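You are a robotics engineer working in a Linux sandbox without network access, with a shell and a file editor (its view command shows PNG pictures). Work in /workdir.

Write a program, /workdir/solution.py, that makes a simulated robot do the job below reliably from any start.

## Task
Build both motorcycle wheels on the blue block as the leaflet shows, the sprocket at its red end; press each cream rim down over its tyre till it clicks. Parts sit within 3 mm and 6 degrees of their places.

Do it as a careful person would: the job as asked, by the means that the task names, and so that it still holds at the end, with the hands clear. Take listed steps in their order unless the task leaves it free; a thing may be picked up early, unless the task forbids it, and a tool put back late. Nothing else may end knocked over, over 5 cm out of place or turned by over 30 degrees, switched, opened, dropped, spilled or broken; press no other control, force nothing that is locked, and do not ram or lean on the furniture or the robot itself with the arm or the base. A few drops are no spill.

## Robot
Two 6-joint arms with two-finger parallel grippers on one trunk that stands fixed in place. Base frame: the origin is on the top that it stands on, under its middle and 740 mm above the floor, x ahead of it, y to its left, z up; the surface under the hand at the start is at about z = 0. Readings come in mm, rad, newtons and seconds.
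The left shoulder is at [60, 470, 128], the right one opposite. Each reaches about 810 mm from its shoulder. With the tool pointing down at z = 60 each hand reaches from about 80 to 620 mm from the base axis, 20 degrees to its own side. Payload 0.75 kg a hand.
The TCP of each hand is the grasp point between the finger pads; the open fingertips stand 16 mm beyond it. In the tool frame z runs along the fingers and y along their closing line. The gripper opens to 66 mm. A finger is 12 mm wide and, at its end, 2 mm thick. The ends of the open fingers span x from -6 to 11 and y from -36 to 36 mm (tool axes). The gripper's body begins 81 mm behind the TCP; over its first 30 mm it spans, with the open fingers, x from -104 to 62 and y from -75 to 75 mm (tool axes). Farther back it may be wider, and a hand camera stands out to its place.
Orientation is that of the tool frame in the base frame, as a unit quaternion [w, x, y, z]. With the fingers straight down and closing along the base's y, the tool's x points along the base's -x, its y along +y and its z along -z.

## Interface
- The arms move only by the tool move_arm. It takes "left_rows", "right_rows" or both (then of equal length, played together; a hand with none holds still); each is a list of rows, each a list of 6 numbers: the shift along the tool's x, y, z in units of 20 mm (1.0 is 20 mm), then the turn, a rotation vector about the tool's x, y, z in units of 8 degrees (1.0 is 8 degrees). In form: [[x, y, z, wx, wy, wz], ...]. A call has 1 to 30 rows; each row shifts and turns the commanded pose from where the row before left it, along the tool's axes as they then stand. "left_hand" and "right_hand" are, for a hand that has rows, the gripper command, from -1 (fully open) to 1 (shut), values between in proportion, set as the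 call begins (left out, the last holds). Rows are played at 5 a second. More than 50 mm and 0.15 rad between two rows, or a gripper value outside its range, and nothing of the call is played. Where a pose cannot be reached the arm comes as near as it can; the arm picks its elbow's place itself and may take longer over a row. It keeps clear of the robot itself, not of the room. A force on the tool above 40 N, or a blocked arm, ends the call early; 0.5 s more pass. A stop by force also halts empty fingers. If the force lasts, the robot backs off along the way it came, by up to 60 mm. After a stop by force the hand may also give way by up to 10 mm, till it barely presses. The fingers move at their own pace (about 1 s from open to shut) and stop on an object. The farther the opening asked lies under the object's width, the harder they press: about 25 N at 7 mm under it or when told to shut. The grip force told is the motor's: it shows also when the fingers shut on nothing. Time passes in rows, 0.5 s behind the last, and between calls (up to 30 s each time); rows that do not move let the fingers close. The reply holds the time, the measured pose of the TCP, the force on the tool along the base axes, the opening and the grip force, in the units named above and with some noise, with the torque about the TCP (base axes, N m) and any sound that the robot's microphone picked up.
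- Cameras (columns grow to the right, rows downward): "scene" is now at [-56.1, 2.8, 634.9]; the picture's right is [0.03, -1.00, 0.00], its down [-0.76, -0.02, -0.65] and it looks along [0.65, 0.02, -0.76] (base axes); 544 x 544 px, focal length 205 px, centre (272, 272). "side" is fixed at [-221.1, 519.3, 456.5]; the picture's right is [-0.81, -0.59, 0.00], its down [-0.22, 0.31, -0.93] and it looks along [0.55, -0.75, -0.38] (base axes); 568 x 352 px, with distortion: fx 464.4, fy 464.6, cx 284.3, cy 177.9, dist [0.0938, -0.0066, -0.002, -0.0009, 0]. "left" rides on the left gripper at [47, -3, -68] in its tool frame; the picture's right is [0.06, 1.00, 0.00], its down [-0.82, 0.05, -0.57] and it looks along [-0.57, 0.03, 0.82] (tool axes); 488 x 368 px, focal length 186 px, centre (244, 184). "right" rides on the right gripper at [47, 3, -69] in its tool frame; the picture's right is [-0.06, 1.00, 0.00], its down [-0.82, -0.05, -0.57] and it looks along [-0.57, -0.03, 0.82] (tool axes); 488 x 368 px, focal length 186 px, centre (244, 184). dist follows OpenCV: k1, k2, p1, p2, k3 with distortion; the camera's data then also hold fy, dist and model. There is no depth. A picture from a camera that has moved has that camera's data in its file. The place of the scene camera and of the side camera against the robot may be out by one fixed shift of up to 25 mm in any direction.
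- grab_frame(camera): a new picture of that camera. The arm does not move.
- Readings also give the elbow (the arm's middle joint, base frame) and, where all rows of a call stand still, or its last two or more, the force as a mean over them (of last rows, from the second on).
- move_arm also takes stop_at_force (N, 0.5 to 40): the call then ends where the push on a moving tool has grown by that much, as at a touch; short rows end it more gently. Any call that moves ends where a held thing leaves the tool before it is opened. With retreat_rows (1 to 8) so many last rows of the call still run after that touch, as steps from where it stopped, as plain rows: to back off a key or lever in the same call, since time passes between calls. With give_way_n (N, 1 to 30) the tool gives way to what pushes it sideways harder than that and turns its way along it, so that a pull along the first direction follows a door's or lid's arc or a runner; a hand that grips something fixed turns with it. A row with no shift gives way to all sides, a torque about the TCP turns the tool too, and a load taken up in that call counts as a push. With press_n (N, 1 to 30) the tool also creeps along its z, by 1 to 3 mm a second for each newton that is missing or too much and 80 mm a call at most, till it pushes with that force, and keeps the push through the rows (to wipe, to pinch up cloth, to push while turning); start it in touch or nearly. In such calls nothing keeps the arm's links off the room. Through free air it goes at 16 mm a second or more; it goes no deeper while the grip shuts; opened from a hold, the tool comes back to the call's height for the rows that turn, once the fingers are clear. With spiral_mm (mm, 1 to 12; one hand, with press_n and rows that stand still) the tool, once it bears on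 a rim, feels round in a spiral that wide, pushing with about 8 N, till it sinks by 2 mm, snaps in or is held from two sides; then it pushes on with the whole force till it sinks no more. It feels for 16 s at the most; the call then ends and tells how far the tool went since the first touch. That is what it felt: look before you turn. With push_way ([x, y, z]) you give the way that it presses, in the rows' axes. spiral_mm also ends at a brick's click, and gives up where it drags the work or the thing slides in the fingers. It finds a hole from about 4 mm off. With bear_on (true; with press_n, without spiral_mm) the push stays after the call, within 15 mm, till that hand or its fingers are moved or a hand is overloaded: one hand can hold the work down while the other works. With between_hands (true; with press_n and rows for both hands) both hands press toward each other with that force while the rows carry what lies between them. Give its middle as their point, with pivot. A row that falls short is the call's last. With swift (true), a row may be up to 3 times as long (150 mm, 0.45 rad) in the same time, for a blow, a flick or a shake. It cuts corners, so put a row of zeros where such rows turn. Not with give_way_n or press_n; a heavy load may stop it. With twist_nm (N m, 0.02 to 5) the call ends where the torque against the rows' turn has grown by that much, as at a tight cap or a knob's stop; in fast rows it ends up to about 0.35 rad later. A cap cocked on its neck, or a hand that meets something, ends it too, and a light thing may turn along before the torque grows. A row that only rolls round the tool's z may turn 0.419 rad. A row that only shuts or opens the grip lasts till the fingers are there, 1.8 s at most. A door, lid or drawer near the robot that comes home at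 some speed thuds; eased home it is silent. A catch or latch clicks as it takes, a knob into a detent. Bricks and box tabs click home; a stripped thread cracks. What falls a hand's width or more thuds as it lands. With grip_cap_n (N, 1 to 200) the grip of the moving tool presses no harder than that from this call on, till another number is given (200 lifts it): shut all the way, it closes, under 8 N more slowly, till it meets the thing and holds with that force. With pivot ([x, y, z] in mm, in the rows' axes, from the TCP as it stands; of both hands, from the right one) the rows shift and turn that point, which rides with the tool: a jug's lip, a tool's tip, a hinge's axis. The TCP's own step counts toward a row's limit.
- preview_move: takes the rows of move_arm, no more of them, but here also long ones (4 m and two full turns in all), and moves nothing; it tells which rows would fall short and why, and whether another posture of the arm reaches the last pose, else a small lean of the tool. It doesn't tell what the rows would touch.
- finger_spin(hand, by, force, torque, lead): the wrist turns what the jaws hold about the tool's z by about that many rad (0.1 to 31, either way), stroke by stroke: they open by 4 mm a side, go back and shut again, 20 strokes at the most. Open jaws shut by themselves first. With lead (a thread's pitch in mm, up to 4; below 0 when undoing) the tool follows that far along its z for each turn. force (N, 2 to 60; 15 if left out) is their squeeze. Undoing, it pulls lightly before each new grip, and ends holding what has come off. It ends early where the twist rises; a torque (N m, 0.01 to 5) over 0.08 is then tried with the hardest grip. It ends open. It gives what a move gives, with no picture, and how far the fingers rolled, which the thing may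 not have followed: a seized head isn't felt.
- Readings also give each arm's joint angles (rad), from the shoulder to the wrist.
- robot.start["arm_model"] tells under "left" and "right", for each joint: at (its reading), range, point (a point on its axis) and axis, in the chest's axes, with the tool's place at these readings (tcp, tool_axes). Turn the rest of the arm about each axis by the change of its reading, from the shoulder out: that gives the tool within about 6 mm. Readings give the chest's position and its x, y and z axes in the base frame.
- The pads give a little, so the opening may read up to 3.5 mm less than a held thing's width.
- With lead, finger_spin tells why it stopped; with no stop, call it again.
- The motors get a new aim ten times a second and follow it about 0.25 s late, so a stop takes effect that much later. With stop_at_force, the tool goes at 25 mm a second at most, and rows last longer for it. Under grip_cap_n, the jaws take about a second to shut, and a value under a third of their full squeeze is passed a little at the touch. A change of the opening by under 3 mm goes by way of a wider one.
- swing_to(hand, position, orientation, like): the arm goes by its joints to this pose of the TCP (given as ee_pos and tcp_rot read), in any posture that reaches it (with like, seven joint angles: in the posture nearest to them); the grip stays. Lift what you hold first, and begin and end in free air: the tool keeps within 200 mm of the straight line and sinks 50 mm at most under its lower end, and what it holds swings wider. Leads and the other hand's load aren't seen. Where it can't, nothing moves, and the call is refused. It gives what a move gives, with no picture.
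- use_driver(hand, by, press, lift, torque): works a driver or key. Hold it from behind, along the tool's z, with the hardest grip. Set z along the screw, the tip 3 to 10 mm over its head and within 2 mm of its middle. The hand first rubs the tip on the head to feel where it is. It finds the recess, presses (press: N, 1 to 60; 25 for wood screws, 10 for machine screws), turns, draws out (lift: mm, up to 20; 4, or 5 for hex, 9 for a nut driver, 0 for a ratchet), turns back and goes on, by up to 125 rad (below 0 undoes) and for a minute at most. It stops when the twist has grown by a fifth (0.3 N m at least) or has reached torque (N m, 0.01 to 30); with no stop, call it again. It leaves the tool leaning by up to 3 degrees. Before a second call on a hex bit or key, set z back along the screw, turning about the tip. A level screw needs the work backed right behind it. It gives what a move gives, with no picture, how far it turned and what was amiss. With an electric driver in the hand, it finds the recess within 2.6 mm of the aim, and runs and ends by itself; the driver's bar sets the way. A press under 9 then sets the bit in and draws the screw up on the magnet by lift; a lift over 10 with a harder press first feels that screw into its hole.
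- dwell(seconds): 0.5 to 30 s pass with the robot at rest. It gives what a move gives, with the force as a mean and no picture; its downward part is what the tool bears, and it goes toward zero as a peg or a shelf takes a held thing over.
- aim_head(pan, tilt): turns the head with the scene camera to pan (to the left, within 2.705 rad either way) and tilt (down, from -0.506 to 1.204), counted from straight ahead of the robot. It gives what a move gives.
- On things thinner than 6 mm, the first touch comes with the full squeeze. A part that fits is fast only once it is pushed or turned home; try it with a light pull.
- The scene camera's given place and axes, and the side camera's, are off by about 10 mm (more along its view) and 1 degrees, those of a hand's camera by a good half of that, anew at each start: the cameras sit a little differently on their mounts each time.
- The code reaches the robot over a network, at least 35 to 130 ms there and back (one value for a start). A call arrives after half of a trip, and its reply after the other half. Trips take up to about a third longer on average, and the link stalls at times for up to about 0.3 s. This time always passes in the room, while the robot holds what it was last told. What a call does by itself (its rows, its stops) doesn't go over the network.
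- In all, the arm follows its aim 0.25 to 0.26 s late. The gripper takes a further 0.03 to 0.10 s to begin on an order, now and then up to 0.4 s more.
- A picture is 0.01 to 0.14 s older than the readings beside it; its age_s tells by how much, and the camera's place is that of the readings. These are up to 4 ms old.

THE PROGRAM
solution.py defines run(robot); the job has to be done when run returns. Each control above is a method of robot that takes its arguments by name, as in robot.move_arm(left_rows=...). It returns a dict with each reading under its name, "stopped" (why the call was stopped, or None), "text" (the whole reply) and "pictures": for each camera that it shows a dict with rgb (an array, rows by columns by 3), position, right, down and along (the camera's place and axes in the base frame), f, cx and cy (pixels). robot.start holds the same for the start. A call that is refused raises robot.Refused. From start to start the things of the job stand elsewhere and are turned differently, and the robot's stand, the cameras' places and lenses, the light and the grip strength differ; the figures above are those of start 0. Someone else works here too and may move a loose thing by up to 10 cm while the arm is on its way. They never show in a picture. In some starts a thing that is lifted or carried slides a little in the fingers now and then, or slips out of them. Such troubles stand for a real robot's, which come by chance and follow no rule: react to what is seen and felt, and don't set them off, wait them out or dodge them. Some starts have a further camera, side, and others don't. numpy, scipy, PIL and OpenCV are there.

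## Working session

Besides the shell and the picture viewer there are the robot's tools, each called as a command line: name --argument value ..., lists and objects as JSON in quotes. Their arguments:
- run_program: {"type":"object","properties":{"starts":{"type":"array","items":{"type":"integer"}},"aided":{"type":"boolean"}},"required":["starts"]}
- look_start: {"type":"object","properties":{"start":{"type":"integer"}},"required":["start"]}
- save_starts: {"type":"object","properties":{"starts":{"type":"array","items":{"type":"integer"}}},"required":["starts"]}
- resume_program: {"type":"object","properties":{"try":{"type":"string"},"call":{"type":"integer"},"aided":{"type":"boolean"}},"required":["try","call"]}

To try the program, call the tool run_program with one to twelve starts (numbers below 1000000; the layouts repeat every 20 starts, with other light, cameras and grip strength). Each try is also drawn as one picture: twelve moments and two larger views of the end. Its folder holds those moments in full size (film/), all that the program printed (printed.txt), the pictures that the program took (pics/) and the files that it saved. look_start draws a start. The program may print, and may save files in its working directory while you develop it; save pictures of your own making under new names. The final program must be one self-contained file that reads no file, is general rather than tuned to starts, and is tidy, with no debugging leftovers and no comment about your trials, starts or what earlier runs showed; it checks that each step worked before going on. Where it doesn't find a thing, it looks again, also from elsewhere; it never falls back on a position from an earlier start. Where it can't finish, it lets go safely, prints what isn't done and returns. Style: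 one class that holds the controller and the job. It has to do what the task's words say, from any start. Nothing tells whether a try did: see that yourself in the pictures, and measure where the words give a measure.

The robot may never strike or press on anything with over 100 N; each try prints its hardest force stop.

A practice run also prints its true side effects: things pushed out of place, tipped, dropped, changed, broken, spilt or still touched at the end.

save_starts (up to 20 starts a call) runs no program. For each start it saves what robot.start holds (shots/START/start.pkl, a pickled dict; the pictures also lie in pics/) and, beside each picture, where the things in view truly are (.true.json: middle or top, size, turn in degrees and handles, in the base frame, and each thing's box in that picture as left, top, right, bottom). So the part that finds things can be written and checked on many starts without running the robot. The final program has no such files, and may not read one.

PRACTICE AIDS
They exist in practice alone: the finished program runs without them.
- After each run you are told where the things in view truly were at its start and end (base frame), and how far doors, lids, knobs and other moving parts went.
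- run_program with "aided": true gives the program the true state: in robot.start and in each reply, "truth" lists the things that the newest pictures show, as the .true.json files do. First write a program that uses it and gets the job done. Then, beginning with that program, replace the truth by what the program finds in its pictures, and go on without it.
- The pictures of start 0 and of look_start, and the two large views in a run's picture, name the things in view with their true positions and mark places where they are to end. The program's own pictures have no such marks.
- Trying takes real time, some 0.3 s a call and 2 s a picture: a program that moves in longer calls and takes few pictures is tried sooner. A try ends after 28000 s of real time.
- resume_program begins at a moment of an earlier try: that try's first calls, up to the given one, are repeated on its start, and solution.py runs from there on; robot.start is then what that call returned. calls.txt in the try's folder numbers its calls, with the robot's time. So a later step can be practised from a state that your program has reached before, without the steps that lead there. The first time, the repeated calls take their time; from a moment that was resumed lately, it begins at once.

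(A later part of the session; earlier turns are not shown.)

```bash
cd /workdir && cp wheel.py good_v7.py && rm -rf src_v7 && cp -r src src_v7 && ls && ls runs | tail -5 && cat cfg.json && cat tr.sh && ./tr.sh runs/030* | grep -v "mount False\|put_down\|tracked False" | cut -c1-200 | head -120
```

```text
__pycache__
a1.py
a10.py
a11.py
a12.py
a13.py
a2.py
a3.py
a4.py
a5.py
a6.py
a7.py
a8.py
a9.py
alias44.pkl
ana1.pkl
ana1.py
ana2.py
ana3.py
build.py
cand0.pkl
cand1.pkl
cfg.json
collect1.py
dev.py
ds.py
e1.py
e2.py
e3.py
e4.py
e5.py
e6.py
e7.py
e8.py
e9.py
ed.py
fing.py
fing2.py
fits.pkl
geo.py
geo2.pkl
geo2.py
good_v3.py
good_v4.py
good_v5.py
good_v6.py
good_v7.py
layouts.pkl
leaf.pkl
lib.py
marks0.pkl
marks1.pkl
mem.log
mont.py
mv.py
nudges.pkl
ov.py
pics
plot.py
runs
shots
show.py
solution.py
src
src_v1
src_v2
src_v3
src_v4
src_v5
src_v7
st.py
start0
t1.py
t10.py
t11.py
t12.py
t13.py
t14.py
t15.py
t16.py
t17.py
t18.py
t19.py
t2.py
t20.py
t21.py
t22.py
t23.py
t24.py
t25.py
t26.py
t27.py
t28.py
t29.py
t3.py
t30.py
t30a.log
t31.py
t32.py
t33.py
t34.py
t35.py
t36.py
t37.py
t38.py
t38a.log
t38b.log
t39.py
t4.py
t40.py
t41.py
t42.py
t43.py
t44.py
t45.py
t5.py
t6.py
t7.py
t8.py
t9.py
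tr.sh
trk.py
v
vis0.py
wheel.py
030_start70
030_start71
030_start72
030_start73
030_start74
{}
#!/bin/bash
# compact trace: only the notable lines
for d in "$@"; do echo "== $d"; grep -E "\*\*|!! [^N]|False|None|search |put_down [lr]|click_rim|find_block" $d/trace.txt | grep -v "\-> recover\|'snap'" | cut -c1-130; done
== runs/030_start63
== runs/030_start64
== runs/030_start65
== runs/030_start66
== runs/030_start67
 127.5 c80   v13    is_seated False [-0.71  1.02 -0.04] 6.06 0.75
 410.6 c298  v46    !! stopped in row 11 (right hand): the held thing left the tool; the commanded pose is now the measured one {'
 410.6 c298  v46    carry False [[-91, -188, 51], [-60, -18, 40]]
== runs/030_start68
 626.6 c468  v73    settle n=12 False miss [-0.89  1.19 -6.51] z 66.01
== runs/030_start69
 139.6 c91   v14    push_home False
 171.9 c120  v16    push_home False
 394.4 c286  v40  -> pick False
== runs/030_start70
 409.6 c300  v46    push_home False
== runs/030_start71
 320.6 c226  v37    !! stopped in row 6 (right hand): the held thing left the tool; the commanded pose is now the measured one {'s
 320.6 c226  v37    carry False [[-107, 68, 42], [-41, 42, 42]]
== runs/030_start72
== runs/030_start73
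== runs/030_start74
```

```bash
cd /workdir && sed -n 1,620p wheel.py
```

```text
"""Builds two motorcycle wheels on the pins of the blue block.

Lengths are in mm and poses are 4 x 4 matrices. The job is laid out in the board frame: its
origin is on the table under the middle of the green board, x away from the robot, y to the left.
The printed grid of the board tells where a hand camera truly is; the fingers and the parts are
measured against that camera by fitting their edges.
"""
from functools import cache
from itertools import permutations
from types import SimpleNamespace as Record

import cv2
import numpy as np
from scipy import ndimage
from scipy.spatial.transform import Rotation

UP = np.array([0.0, 0.0, 1.0])
LEVEL = [0, 1, 5]  # of a shift and a turn, the three that keep a thing on the table

# The board, what is fixed on it, and the block (in its own frame, which has the table's height).
MAT_Z = 11.0
BOARD_HALF = (130.0, 220.0)
RAILS = ((-37, -170), (-7, -170), (59, -164), (89, -164))
RAIL_HALF, HOLDER_Z, STUD_Z = (3.0, 33.0), 18.0, 24.0
PEGS = ((-90, -108, 6), (-90, 116, 6), (-12, 166, 9), (70, 160, 9), (-72, -30, 9), (-72, 38, 9))
BLOCK_AT, BLOCK_HALF, BLOCK_FOOT, BLOCK_Z = (30.0, 0.0), (35.3, 87.4), 13.0, 29.2
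STRIPE_Y = (-85.0, -78.9)
PINS = {"front": 44.0, "rear": -44.0}
PIN_Z = 57.0
# The leaflet stands behind the board and leans back. Its frame lies in the middle of its foot.
LEAFLET_X, LEAFLET_HALF, LEAFLET_TILT = 175.0, 210.0, 1.08

# The robot. Joint values are listed from the waist to the wrist.
HANDS = {"left": 1, "right": -1}
JOINTS = [0, 1, 3, 4, 5, 6]
PLAY = np.array([2.4, 17.0, 5.5, 2.3, 3.2, 2.5]) * 1e-3     # half of the friction's dead band
SCATTER = np.array([0.8, 1.2, 2.0, 2.2, 2.7, 2.5]) * 1e-3   # of the place where a joint comes to rest
STIFFNESS = np.array([100, 110, 230, 30, 40, 10]) * 1e3     # N mm / rad
OPEN = 66.0
TIP = np.array([2.8, 0.0, 16.6])                            # between the fingertips, tool frame
TRAVEL_Z = 85.0                                             # of the empty fingertips
CARRY_Z = 42.0                                              # of a held part's underside
RUN_UP = 45.0                                               # along the fingers, before a grip

# For each part: the width that is gripped, the opening before that, and the fingertips' height on it.
GRIPS = {"drum": (23.4, 35, 2.8), "sprocket": (19.8, 31, 3.8), "core": (42, 53, 4.0),
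         "tyre": (62, OPEN, 2.8), "rim": (12.5, 23, 9.8)}
# The parts in the leaflet's order, each with the height of its underside when it is home.
SEATS = {"drum": BLOCK_Z, "sprocket": BLOCK_Z, "core": 38.2, "tyre": 40.2, "rim": 49.2}
WHEELS = {"front": ("drum", "core", "tyre", "rim"), "rear": ("sprocket", "core", "tyre", "rim")}
ATTEMPTS = 20  # for one step
# Where the left hand looks from, first and if that was not enough; the right one mirrors it.
SURVEY = ((-20, 160), (80, 160), (-125, 160))
WIDE_SURVEY = ((-70, 60), (40, 60), (110, 240), (90, 350), (0, 280), (-30, 380), (-110, 280), (-170, 120))

# ---------------------------------------------------------------------------------- geometry

def rot(vector):
    return cv2.Rodrigues(np.array(vector, float))[0]


def rotvec(matrix):
    return Rotation.from_matrix(matrix).as_rotvec()


def make_pose(position=(0, 0, 0), rotation=np.eye(3)):
    pose = np.eye(4)
    pose[:3, :3], pose[:3, 3] = rotation, position
    return pose


def level_pose(x, y, heading):
    return make_pose([x, y, 0], rot([0, 0, heading]))


def inverse(pose):
    return make_pose(-pose[:3, 3] @ pose[:3, :3], pose[:3, :3].T)


def apply(pose, points):
    return np.asarray(points, float) @ pose[:3, :3].T + pose[:3, 3]


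def shifted(pose, shift):
    return make_pose(pose[:3, 3] + shift, pose[:3, :3])


def difference(pose, other):
    """The shift and the turn that lead from other to pose."""
    return np.r_[pose[:3, 3] - other[:3, 3], rotvec(pose[:3, :3] @ other[:3, :3].T)]


def unit(vectors):
    return vectors / (np.linalg.norm(vectors, axis=-1, keepdims=True) + 1e-12)


def circle(count):
    angles = np.arange(count) * 2 * np.pi / count
    return np.c_[np.cos(angles), np.sin(angles), np.zeros(count)]


def turn_onto(start, end):
    """The shortest rotation that takes one unit vector to another."""
    axis = np.cross(start, end)
    return rot(unit(axis) * np.arctan2(np.linalg.norm(axis), start @ end))


def tilt_of(pose):
    """Degrees between the pose's z axis and the vertical."""
    return np.degrees(np.arccos(min(1.0, abs(pose[2, 2]))))


def pointing_down(yaw):
    """A tool rotation with the fingers down and the camera looking toward that heading."""
    return rot([0, 0, yaw]) @ np.diag([-1.0, 1.0, -1.0])


def tool_at(tip, rotation):
    return make_pose(np.asarray(tip, float) - rotation @ TIP, rotation)


def raised(tool, height):
    """The tool's pose lifted so that the fingertips are at least that high."""
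    return shifted(tool, UP * max(0, height - apply(tool, TIP)[2]))


def carrying(rotation, held, place):
    """The tool's pose, turned about as given, that has the held part level and at the place."""
    rotation = turn_onto(rotation @ held[:3, 2], UP) @ rotation
    return make_pose(place - rotation @ held[:3, 3], rotation)


def rows_between(pose, other):
    """The rows of move_arm that lead from one pose of the tool to the other."""
    step = inverse(pose) @ other
    shift, turn = step[:3, 3], rotvec(step[:3, :3])
    count = int(max(np.linalg.norm(shift) / 48, np.linalg.norm(turn) / 0.14)) + 1
    return [(np.r_[shift @ rot(turn * i / count) / 20, np.degrees(turn) / 8] / count).tolist() for i in range(count)]


def joints_of(chain, angles):
    """The tool's pose at these joint angles, and each joint's axis and a point on it."""
    link, axes, points = np.eye(4), [], []
    for axis, point, angle in zip(chain.axes, chain.points, angles - chain.zero):
        axes.append(link[:3, :3] @ axis)
        points.append(apply(link, point))
        turn = rot(axis * angle)
        link = link @ make_pose(point - turn @ point, turn)
    return link @ chain.tool, np.array(axes), np.array(points)


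def forward(chain, angles):
    """The tool's pose and its Jacobian (shift, then turn) at these joint angles."""
    tool, axes, points = joints_of(chain, angles)
    return tool, np.vstack([np.cross(axes, tool[:3, 3] - points).T, axes.T])


def backward(chain, pose, angles):
    """The joint angles nearest to the given ones that reach the pose, or None."""
    scale = np.array([1, 1, 1, 200, 200, 200])
    for _ in range(25):
        tool, jacobian = forward(chain, angles)
        error, jacobian = difference(pose, tool) * scale, jacobian * scale[:, None]
        if np.abs(error).max() < 0.005:
            return angles
        step = np.linalg.solve(jacobian.T @ jacobian + np.eye(6), jacobian.T @ error)
        angles = angles + step * min(1.0, 0.5 / np.abs(step).max())
    return None


# ---------------------------------------------------------------------------------- pictures

def make_view(picture, camera, mat_colour=None):
    """A picture with its camera's pose and its colours measured against those of the mat."""
    rgb = picture["rgb"].astype(np.float32)
    logs = np.log(cv2.GaussianBlur(rgb, (0, 0), 0.7) + 6)
    tones = np.dstack([logs[..., 1] - logs[..., 0], logs[..., 2] - logs[..., 1], logs[..., 1]])
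    green = (tones[..., 0] - tones[..., 1] > 0.45) & (tones[..., 0] > 0.2) & (logs[..., 1] > 3.6)
    if green.sum() > 4000 or (mat_colour is None and green.sum() > 200):
        mat_colour = np.median(tones[green], axis=0)
    if mat_colour is None:
        mat_colour = np.array([0.55, -0.25, 4.6], np.float32)
    cyan, blue, light = np.moveaxis(tones - mat_colour, 2, 0)
    masks = {"mat": (np.abs(cyan) < 0.27) & (np.abs(blue) < 0.17) & (light > -1.3),
             "blue": (blue > 0.28) & (cyan > -0.5) & (light > -1.3),
             "red": (cyan < -1.0) & (blue > 0.1),
             "wood": (cyan < -0.4) & (cyan > -1.0) & (blue < 0.05) & (light > -1.1)}
    masks["block"] = masks["blue"] | masks["red"]
    masks["part"] = (np.clip((blue - 0.04 * light + 0.03) / 0.09, 0, 1) * np.clip((-0.17 - cyan) / 0.14, 0, 1)
                     * (cyan > -0.7) * np.clip((0.38 - blue) / 0.08, 0, 1))
    masks["ground"], masks["any"] = 1 - masks["part"], np.ones_like(light)
    return Record(rgb=rgb, grey=np.log(rgb @ np.float32([0.5, 1, 0.5]) + 12), camera=camera,
                  focal=picture["f"], centre=np.array([picture["cx"], picture["cy"]]),
                  cyan=cyan, blue=blue, light=light, mat_colour=mat_colour,
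                  masks={name: mask.astype(np.float32) for name, mask in masks.items()},
                  free=np.ones(rgb.shape[:2], np.float32))


def given_camera(picture):
    axes = np.transpose([picture["right"], picture["down"], picture["along"]])
    return make_pose(picture["position"], Rotation.from_matrix(axes).as_matrix())


def project(view, points):
    local = (points - view.camera[:3, 3]) @ view.camera[:3, :3]
    return local[..., :2] / np.maximum(local[..., 2:], 1.0) * view.focal + view.centre


def pixel_rates(view, points):
    """How the picture of each point moves with it: pixels per mm, n x 2 x 3."""
    axes = view.camera[:3, :3]
    local = (points - view.camera[:3, 3]) @ axes
    depth = np.maximum(local[:, 2:], 1.0)
    rows = [axes[:, i] - local[:, i:i + 1] / depth * axes[:, 2] for i in (0, 1)]
    return np.stack(rows, 1) * (view.focal / depth)[:, :, None]


def sample(image, pixels):
    """The image between its pixels; zero outside of it."""
    shape = pixels.shape[:-1]
    flat = np.zeros((int(np.prod(shape)) // 1024 * 1024 + 1024, 2), np.float32)
    flat[:np.prod(shape)] = pixels.reshape(-1, 2) - 0.5
    values = cv2.remap(image, flat.reshape(-1, 1024, 2), None, cv2.INTER_LINEAR)
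    return values.reshape(len(flat), -1)[:np.prod(shape)].reshape(shape + image.shape[2:])


def plane_points(xs, ys, z):
    return np.stack(np.broadcast_arrays(xs[:, None], ys[None, :], float(z)), -1)


def picture_edges(view, pose, points, tangents, outward):
    """Model edges in the picture: pixels, outward normals and pixels per mm across them."""
    world = apply(pose, points)
    rates, pixels = pixel_rates(view, world), project(view, world)
    along = unit(np.einsum("nij,nj->ni", rates, np.broadcast_to(tangents, points.shape) @ pose[:3, :3].T))
    normals = np.c_[along[:, 1], -along[:, 0]]
    across = np.einsum("ni,nij,nj->n", normals, rates, np.broadcast_to(outward, points.shape) @ pose[:3, :3].T)
    height, width = view.grey.shape
    seen = ((pixels > 3) & (pixels < [width - 3, height - 3])).all(1) & (sample(view.free, pixels) > 0.9)
    seen &= (world - view.camera[:3, 3]) @ view.camera[:3, 2] > 20
    return Record(points=points[seen], pixels=pixels[seen], scale=np.abs(across[seen]), seen=seen,
                  normals=(normals * np.where(across < 0, -1, 1)[:, None])[seen])


def across_edges(edges, offsets):
    return edges.pixels[:, None] + offsets[None, :, None] * edges.normals[:, None]


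def peaks(score, allowed):
    """For each row: the place (between columns) and height of its best allowed peak."""
    left, middle, right = score[:, :-2], score[:, 1:-1], score[:, 2:]
    worth = np.where((middle >= left) & (middle >= right), middle * allowed[..., 1:-1], 0)
    rows, best = np.arange(len(score)), worth.argmax(1)
    left, middle, right = left[rows, best], middle[rows, best], right[rows, best]
    fraction = 0.5 * (left - right) / np.minimum(left - 2 * middle + right, -1e-9)
    return best + 1 + np.clip(fraction, -0.5, 0.5), worth[rows, best]


def matches(edges, offsets, good, noise):
    """Rows of: model point, normal, the pixel where the edge was found, its noise in pixels."""
    found = edges.pixels + offsets[:, None] * edges.normals
    return np.c_[edges.points, edges.normals, found, np.broadcast_to(noise, offsets.shape)][good]


def find_steps(view, edges, inside, outside, reach, noise):
    """Looks across the edges for a sharp change from one kind of pixel to another."""
    offsets = np.arange(-reach - 3, reach + 3.1, 0.5)
    pixels = across_edges(edges, offsets)
    slope = ndimage.gaussian_filter1d(sample(view.rgb, pixels), 1.5, axis=1, order=1)
    slope = np.linalg.norm(slope, axis=2)[:, 5:-5]
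    inner, outer = sample(inside, pixels), sample(outside, pixels) * sample(view.free, pixels)
    fits = (inner[:, :-10] + inner[:, 2:-8]) * (outer[:, 10:] + outer[:, 8:-2]) / 4
    offsets = offsets[5:-5]
    prefer = fits * (1 - 0.4 * np.abs(offsets) / (reach + 1)) * (fits > 0.3) * (slope > 1.2)
    place, worth = peaks(slope, prefer / np.sqrt(slope + 1e-6))
    return matches(edges, offsets[0] + place * 0.5, worth > 0, noise)


def fit_pose(views, expected, pivot, spread, stages, start=None):
    """Fits a thing's pose to its edges in the views.

    Each stage is (finder, reach in pixels). spread is how far the pose may be from the expected
    one, as a shift of the pivot and a turn about it: a covariance or six standard deviations.
    """
    prior = np.linalg.inv(spread if np.ndim(spread) == 2 else np.diag(np.square(spread)))
    lever = make_pose(apply(inverse(expected), pivot))
    pose = expected if start is None else start
    for finder, reach in stages:
        found = [finder(view, pose, reach) for view in views]
        noise = np.vstack(found)[:, 7]
        for _ in range(3):
            about, errors, rows = pose @ lever, [], []
            for view, edges in zip(views, found):
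                world, normals = apply(pose, edges[:, :3]), edges[:, 3:5]
                pull = np.einsum("ni,nij->nj", normals, pixel_rates(view, world))
                errors.append(((edges[:, 5:7] - project(view, world)) * normals).sum(1))
                rows.append(np.c_[pull, np.cross(world - about[:3, 3], pull)])
            errors, rows = np.concatenate(errors), np.vstack(rows)
            weights = 1 / (1 + (errors / np.maximum(0.5 * reach, noise)) ** 2) ** 2 / noise ** 2
            information = rows.T @ (rows * weights[:, None])
            step = np.linalg.solve(information + prior, rows.T @ (weights * errors)
                                   + prior @ difference(expected @ lever, about))
            pose = make_pose(about[:3, 3] + step[:3], rot(step[3:]) @ about[:3, :3]) @ inverse(lever)
    return Record(pose=pose, information=information, errors=errors, noise=noise)


# ---------------------------------------------------------------------------------- the board

def box_sides(half, z, step):
    """Points, tangent and outward direction for the four sides of a level rectangle."""
    for axis in (0, 1):
        for sign in (1, -1):
            outward, tangent = np.eye(3)[axis] * sign, np.eye(3)[1 - axis]
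            along = np.arange(4 - half[1 - axis], half[1 - axis] - 3, step)
            yield outward * half[axis] + UP * z + along[:, None] * tangent, tangent, outward


def find_block_edges(view, pose, reach):
    """The block's outline against the mat, and both edges of its red stripe."""
< truncated lines 320-346 >
... side in box_sides(BOARD_HALF, MAT_Z, 6)])


def find_grid_lines(view, pose, reach):
    """The pale lines that cross the mat every 10 mm."""
    found, offsets = [], np.arange(-12, 13) * 0.5
    for axis in (0, 1):
        ticks = [np.arange(-half + margin, half - margin + 1, 10.0)
                 for half, margin in zip(BOARD_HALF, (10, 15) if axis == 0 else (15, 10))]
        points, tangent = plane_points(*ticks, MAT_Z).reshape(-1, 3), np.eye(3)[1 - axis]
        edges = picture_edges(view, pose, points, tangent, np.eye(3)[axis])
        stretch = edges.points[:, None] + np.linspace(-3, 3, 5)[:, None] * tangent
        pixels = project(view, apply(pose, stretch))[:, :, None] + offsets[:, None] * edges.normals[:, None, None]
        on_mat = sample(view.masks["mat"], pixels).mean((1, 2)) > 0.95
        grey = ndimage.gaussian_filter1d(sample(view.grey, pixels).mean(1), 1.2, axis=1)
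        ridge = grey[:, 4:-4] - 0.5 * (grey[:, :-8] + grey[:, 8:])
        place, height = peaks(ridge, np.abs(offsets[4:-4]) <= np.minimum(reach, 4.5 * edges.scale)[:, None])
        found.append(matches(edges, offsets[4] + place * 0.5, on_mat & (height > 0.008) & (edges.scale > 0.65), 0.6))
    return np.vstack(found)


def wrong_marks(view, pose):
    """How many marks that show well have the wrong colour: beside the mat's edge, on the pegs and on the rails."""
    sides = list(box_sides(BOARD_HALF, MAT_Z, 6))
    inside = [points - 5 * outward for points, _, outward in sides]
    outside = [points + 4 * outward for points, _, outward in sides]
    outside += [[x, y, HOLDER_Z] + circle(8) * radius / 2 for x, y, radius in PEGS]
    outside += [np.linspace([x, y - 29, HOLDER_Z - 2], [x, y + 29, HOLDER_Z - 2], 8) for x, y in RAILS]
    count = 0
    for colour, points in (("wood", inside), ("mat", outside)):
        marks = apply(pose, np.vstack(points))
        sight = view.camera[:3, 3] - marks
        pixels_per_mm = view.focal * sight[:, 2] / (sight ** 2).sum(1)
        count += sample(view.masks[colour] * view.free, project(view, marks)) @ (pixels_per_mm > 0.3)
    return count


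def fit_board(view, block, spread, lost):
    """Fits the board to a view whose camera may be off by the spread, or far off if it is lost. None if it won't fit."""
    def find_outlines(view, pose, reach):
        edges = find_block_edges(view, pose @ block, reach)
        edges[:, :3], edges[:, 7] = apply(block, edges[:, :3]), np.maximum(edges[:, 7], 3)
        return np.vstack([find_mat_edges(view, pose, reach), edges])

    def find_all(view, pose, reach):
        return np.vstack([find_mat_edges(view, pose, 4), find_grid_lines(view, pose, reach)])

    def fit_from(start, finder, reaches):
        return fit_pose([view], np.eye(4), view.camera[:3, 3], spread, [(finder, reach) for reach in reaches], start)

    def starts():
        if lost:
            shifts = [np.zeros(3), *circle(6) * 1.5 * np.trace(spread[:3, :3]) ** 0.5]
            fits = [fit_from(make_pose(shift), find_outlines, (40, 30, 20, 12, 7, 4)) for shift in shifts]
            rough = max(fits, key=lambda fit: (np.abs(fit.errors) < 2).sum() - wrong_marks(view, fit.pose)).pose
            yield from (shifted(rough, shift) for shift in [np.zeros(3), *np.eye(3) * 7, *np.eye(3) * -7])
        else:
            yield np.eye(4)
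            yield fit_from(None, find_outlines, (16, 8, 4)).pose

    def fit_grid(start):
        """The grid alone fits every 10 mm; the marks and the expected place tell which square it is."""
        eye, ticks = view.camera[:3, 3], np.array([0.0, -10.0, 10.0])
        fit = fit_from(start, find_all, (3.5, 3.5, 2.5, 1.5, 1.5) if lost else (3.5, 2.5, 1.5, 1.5))
        squares = [fit.pose @ make_pose(shift) for shift in plane_points(ticks, ticks, 0).reshape(-1, 3)]
        square = min(squares, key=lambda pose: wrong_marks(view, pose) + np.linalg.norm(apply(pose, eye) - eye))
        return fit if square is squares[0] else fit_from(square, find_all, (2.5, 1.5, 1.5))

    best = (0.9 if lost else 0.8, None)
    for fit in map(fit_grid, starts()):
        on_line = np.abs(fit.errors[fit.noise < 1]) < 0.5
        if on_line.sum() > 40 and on_line.mean() > best[0] and wrong_marks(view, fit.pose) < 32:
            best = (on_line.mean(), fit)
        if best[0] > 0.93:
            break
    return best[1]


def locate_box(view, colour, half, z, turns):
    """x, y and heading of a level rectangle of that colour, or None. It is tried at the turns (degrees)."""
    step = 4.0
    xs, ys, near = np.arange(-400, 800, step), np.arange(-700, 700, step), np.arange(-70, 71) * step
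    grid = plane_points(xs, ys, z)
    pixels = project(view, grid)
    seen = sample(view.free, pixels) * (unit(view.camera[:3, 3] - grid)[..., 2] > 0.3)
    evidence = seen * (sample(view.masks[colour], pixels) - 0.3)
    best = (0.2, None)
    for heading in np.radians(turns):
        beyond = (np.abs(plane_points(near, near, 0) @ rot([0, 0, heading]))[..., :2] - half).max(-1)
        shape = ((beyond < 0) * 2.0 - (beyond < half[0] / 4)) / (beyond < 0).sum()
        score = cv2.filter2D(evidence, -1, shape, borderType=cv2.BORDER_CONSTANT)
        i, j = np.unravel_index(score.argmax(), score.shape)
        if score[i, j] > best[0]:
            best = (score[i, j], np.array([xs[i], ys[j], heading]))
    return best[1]


def find_leaflet_edges(view, pose, reach):
    """The leaflet's foot and the lower ends of its sides, against the table."""
    across, slope = np.eye(3)[1], rot([0, -LEAFLET_TILT, 0])[:, 0]
    sides = [(np.outer(np.arange(-200, 201, 10), across), across, [-1, 0, 0])]
    sides += [(np.outer(np.arange(5, 80, 5), slope) + out * LEAFLET_HALF, slope, out) for out in (across, -across)]
    return np.vstack([find_steps(view, picture_edges(view, pose, *side), view.masks["part"], view.masks["wood"],
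                                 reach, max(1.5, reach / 3)) for side in sides])


def fit_leaflet(views):
    """The leaflet's pose, or None if the views don't tell it well."""
    fits = [fit_pose(views, pose, pose[:3, 3], [15, 50, 0.01, 1e-4, 1e-4, 0.07],
                     [(find_leaflet_edges, reach) for reach in (30, 20, 10, 5, 3)])
            for pose in (make_pose([LEAFLET_X, y, 0]) for y in (0, -50, 50))]
    fit = max(fits, key=lambda fit: (np.abs(fit.errors) < 2).sum())
    doubt = np.diag(np.linalg.inv(fit.information[np.ix_(LEVEL, LEVEL)] + 1e-6 * np.eye(3))) ** 0.5
    return fit.pose if (doubt < [0.6, 0.6, 0.006]).all() else None


# ---------------------------------------------------------------------------------- the fingers

def finger_corners(opening, side, back):
    """The four corners of a finger's section that far behind its tip, in the tool frame."""
    near = np.array([7.49, 0.0, 16.8]) + back * np.array([0.196, 0.0, -1.0])
    far = np.array([-1.84, -0.16, 16.5]) + back * np.array([-0.372, 0.105, -1.0])
    thick = np.array([0.0, 2.5 + 0.45 * back, 0.0])
    return (np.array([near + thick, near, far, far + thick]) + [0, opening / 2, 0]) * [1, side, 1]


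def finger_edges():
    """Points, tangent and outward direction for the edges of the open fingers that their camera sees."""
    for side in (1, -1):
        tip, root = finger_corners(OPEN, side, 0), finger_corners(OPEN, side, 25)
        for start, end, outward, count in ((tip[0], root[0], [1, 0, 0], 14), (tip[1], tip[2], [0, -side, 0], 5),
                                           (tip[2], root[2], [-1, -side, 0], 14)):
            shares = np.linspace(0.2, 0.8 if count == 5 else 1, count)
            yield start + shares[:, None] * (end - start), end - start, np.array(outward)


def fit_fingers(view, level):
    """Fits the open fingers to what is darker than the level. Gives their pose and the edges that agree."""
    dark = ((view.light < level) & ((view.light < -0.7) | (view.cyan < -0.4))).astype(np.float32)

    def finder(view, pose, reach):
        return np.vstack([find_steps(view, picture_edges(view, pose, *edge), dark, 1 - dark, reach, max(0.5, reach / 4))
                          for edge in finger_edges()])

    ticks, blurred = np.arange(-27, 28, 3.0), cv2.GaussianBlur(dark, (0, 0), 3)
    shifts = np.vstack([plane_points(ticks, ticks, z).reshape(-1, 3) for z in ticks])
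    contrast = sum(sign * sample(blurred, project(view, shifts[:, None] + points - 2 * sign * outward)).sum(1)
                   for points, _, outward in finger_edges() for sign in (1, -1))
    fit = fit_pose([view], np.eye(4), view.camera[:3, 3], [7] * 3 + [0.006] * 3,
                   [(finder, reach) for reach in (12, 8, 5, 3, 2, 2)], make_pose(shifts[contrast.argmax()]))
    return fit.pose, (np.abs(fit.errors) < 0.7).sum()


def mask_fingers(view, tool, opening):
    """Marks what the fingers hide as not free."""
    for side in (1, -1):
        corners = np.vstack([finger_corners(opening, side, back) for back in (0, 75)])
        hull = cv2.convexHull(np.round(project(view, apply(tool, corners)) - 0.5).astype(np.int32))
        cv2.fillConvexPoly(view.free, hull, 0)
    view.free = cv2.erode(view.free, np.ones((3, 3), np.uint8))



# ---------------------------------------------------------------------------------- the parts

# A part's frame lies in the middle of its underside. Its edges are loops: a convex section as a
# list of (radius, height), and whether the body lies within (1) or around (-1) the loop.
# "outline" parts it from the background; "steps" show only on the side that faces the camera.
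# "face" is a circle on its top, with the range of its lightness and blueness against the mat.
# "rough" is how far teeth or tread stand out of the outline.
SHAPES = {
    "drum": Record(radius=11.8, rough=0, hole=0, height=9.0, face=(7.5, 9), light=(-0.6, 2), blue=(0.05, 0.3),
                   outline=[([(11.6, 0.3), (11.9, 8.4)], 1)], details=[([(3.5, 9)], -1)], steps=[]),
    "sprocket": Record(radius=15.0, rough=0.7, hole=0, height=8.7, face=(6.5, 8.7), light=(-1.7, 0.3), blue=(0.05, 0.25),
                       outline=[([(14.3, 0.4), (14.4, 1.7), (9.8, 8.8)], 1)], details=[([(2.9, 8.7)], -1)],
                       steps=[([(9.85, 8.5)], 1), ([(10.05, 2.05)], 1)]),
    "core": Record(radius=23.6, rough=0, hole=16, height=10.6, face=(19.3, 10.5), light=(-0.9, 0.9), blue=(0.125, 0.3),
                   outline=[([(23.6, 1.4), (20.6, 10.3)], 1), ([(17.7, 10.6)], -1)],
                   details=[([(6.25, 10.6)], 1), ([(2.65, 10.7)], -1)], steps=[([(21, 9.25)], 1)]),
    "tyre": Record(radius=31.0, rough=0, hole=21, height=12.4, face=(25.5, 12.4), light=(-3, -0.1), blue=(0.05, 0.35),
                   outline=[([(28.05, 0.45), (30.35, 3.2), (31, 6.5), (30.1, 9.7), (28, 11.7)], 1),
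                            ([(21.5, 0.2), (21.5, 12.4)], -1)], details=[], steps=[]),
    "rim": Record(radius=23.8, rough=0, hole=16, height=13.4, face=(20.7, 5.1), light=(-0.6, 2), blue=(0, 0.135),
                  outline=[([(23.8, 5.15)], 1), ([(17.65, 5.1)], -1)],
                  details=[([(6.25, 13.4)], 1), ([(2.65, 13.45)], -1)], steps=[])}
LOOSE, NEAR = [8, 8, 8, 0.3, 0.3, 0.3], [2, 2, 2, 0.05, 0.05, 0.05]  # how far a fit may shift and turn a part


def round_outline(eye, section, side, facing_only=False):
    """The outer (side 1) or inner (-1) outline of a body turned from a convex section: points and radial directions."""
    section = np.array(section, float)
    radial = circle(int(10 + 2.5 * section[0, 0]))
    sight = eye - radial * section[0, 0] - UP * section[0, 1]
    facing = side * np.c_[sight[:, 2], -(sight * radial).sum(1)]
    if facing_only:
        shows = -facing[:, 1] > 0.2 * facing[:, 0]
        radial, facing = radial[shows], facing[shows]
    chosen = section[(facing @ section.T).argmax(1)]
    return radial * chosen[:, :1] + UP * chosen[:, 1:], radial


def round_edges(view, pose, section, side, facing_only=False):
    points, radial = round_outline(apply(inverse(pose), view.camera[:3, 3]), section, side, facing_only)
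    return picture_edges(view, pose, points, np.cross(UP, radial), side * radial)


def part_edges(view, pose, kind, reach=0):
    """The loops that are worth looking for when they may be that many pixels off."""
    shape = SHAPES[kind]
    loops = shape.outline + shape.details + [(*loop, True) for loop in shape.steps]
    if reach >= 3:
        loops = shape.outline[:1] if reach > 4 and shape.details else shape.outline
    return [round_edges(view, pose, *loop) for loop in loops]


def edge_finder(kind):
    """From afar only changes of colour count as a part's edges; from near, any sharp change does."""
    def finder(view, pose, reach):
        outside, found = view.masks["any" if reach < 3 else "ground"], []
        slack = max(0, SHAPES[kind].rough * view.focal / nearness(view, pose) - 0.5)
        for edges in part_edges(view, pose, kind, reach):
            found.append(find_steps(view, edges, view.masks["part"], outside, reach + slack, max(0.6, reach / 4) + slack))
            slack = 0
        return np.vstack(found)
    return finder


def agreement(view, pose, kind):
    """The share of a part's visible edges that are found in place, and the share that is visible."""
    seen = np.concatenate([edges.seen for edges in part_edges(view, pose, kind)])
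    return len(edge_finder(kind)(view, pose, 0.9)) / max(seen.sum(), 1), seen.mean()


def score_of(views, pose, kind):
    shares = np.array([agreement(view, pose, kind) for view in views])
    return shares[:, 0] @ shares[:, 1] / max(shares[:, 1].sum(), 0.6)


def middle(pose):
    return apply(pose, UP * 6)


def nearness(view, pose):
    return np.linalg.norm(view.camera[:3, 3] - pose[:3, 3])


def aside(view, pose, place):
    """How far a place is from the line of sight to a part."""
    return np.linalg.norm(np.cross(unit(middle(pose) - view.camera[:3, 3]), place - middle(pose)))


def fit_part(views, kind, expected, spread, reaches=(8, 5, 3, 2.5, 1.5, 1.5), start=None):
    finder = edge_finder(kind)
    return fit_pose(views, expected, middle(expected), spread, [(finder, reach) for reach in reaches], start).pose


def ground_at(place):
    return MAT_Z if (np.abs(place[:2]) < BOARD_HALF).all() else 0.0


def has_colour(view, pose, kind):
    """Whether the view has the part's colour on its face."""
    shape = SHAPES[kind]
    pixels = project(view, apply(pose, circle(24) * shape.face[0] + UP * shape.face[1]))
    pixels = pixels[sample(view.free, pixels) > 0.9]
    if len(pixels) < 10:
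        return False
    light, blue = np.median(sample(view.light, pixels)), np.median(sample(view.blue, pixels))
    return (shape.light[0] < light < shape.light[1] and shape.blue[0] < blue - 0.06 * light < shape.blue[1]
            and sample(view.masks["part"], pixels).mean() > (0.65 if shape.hole else 0.85))


def stands_out(view, pose, kind):
    """Whether the view shows the part from above, with another colour around it."""
    edges, large = round_edges(view, pose, *SHAPES[kind].outline[0]), SHAPES[kind].hole
```

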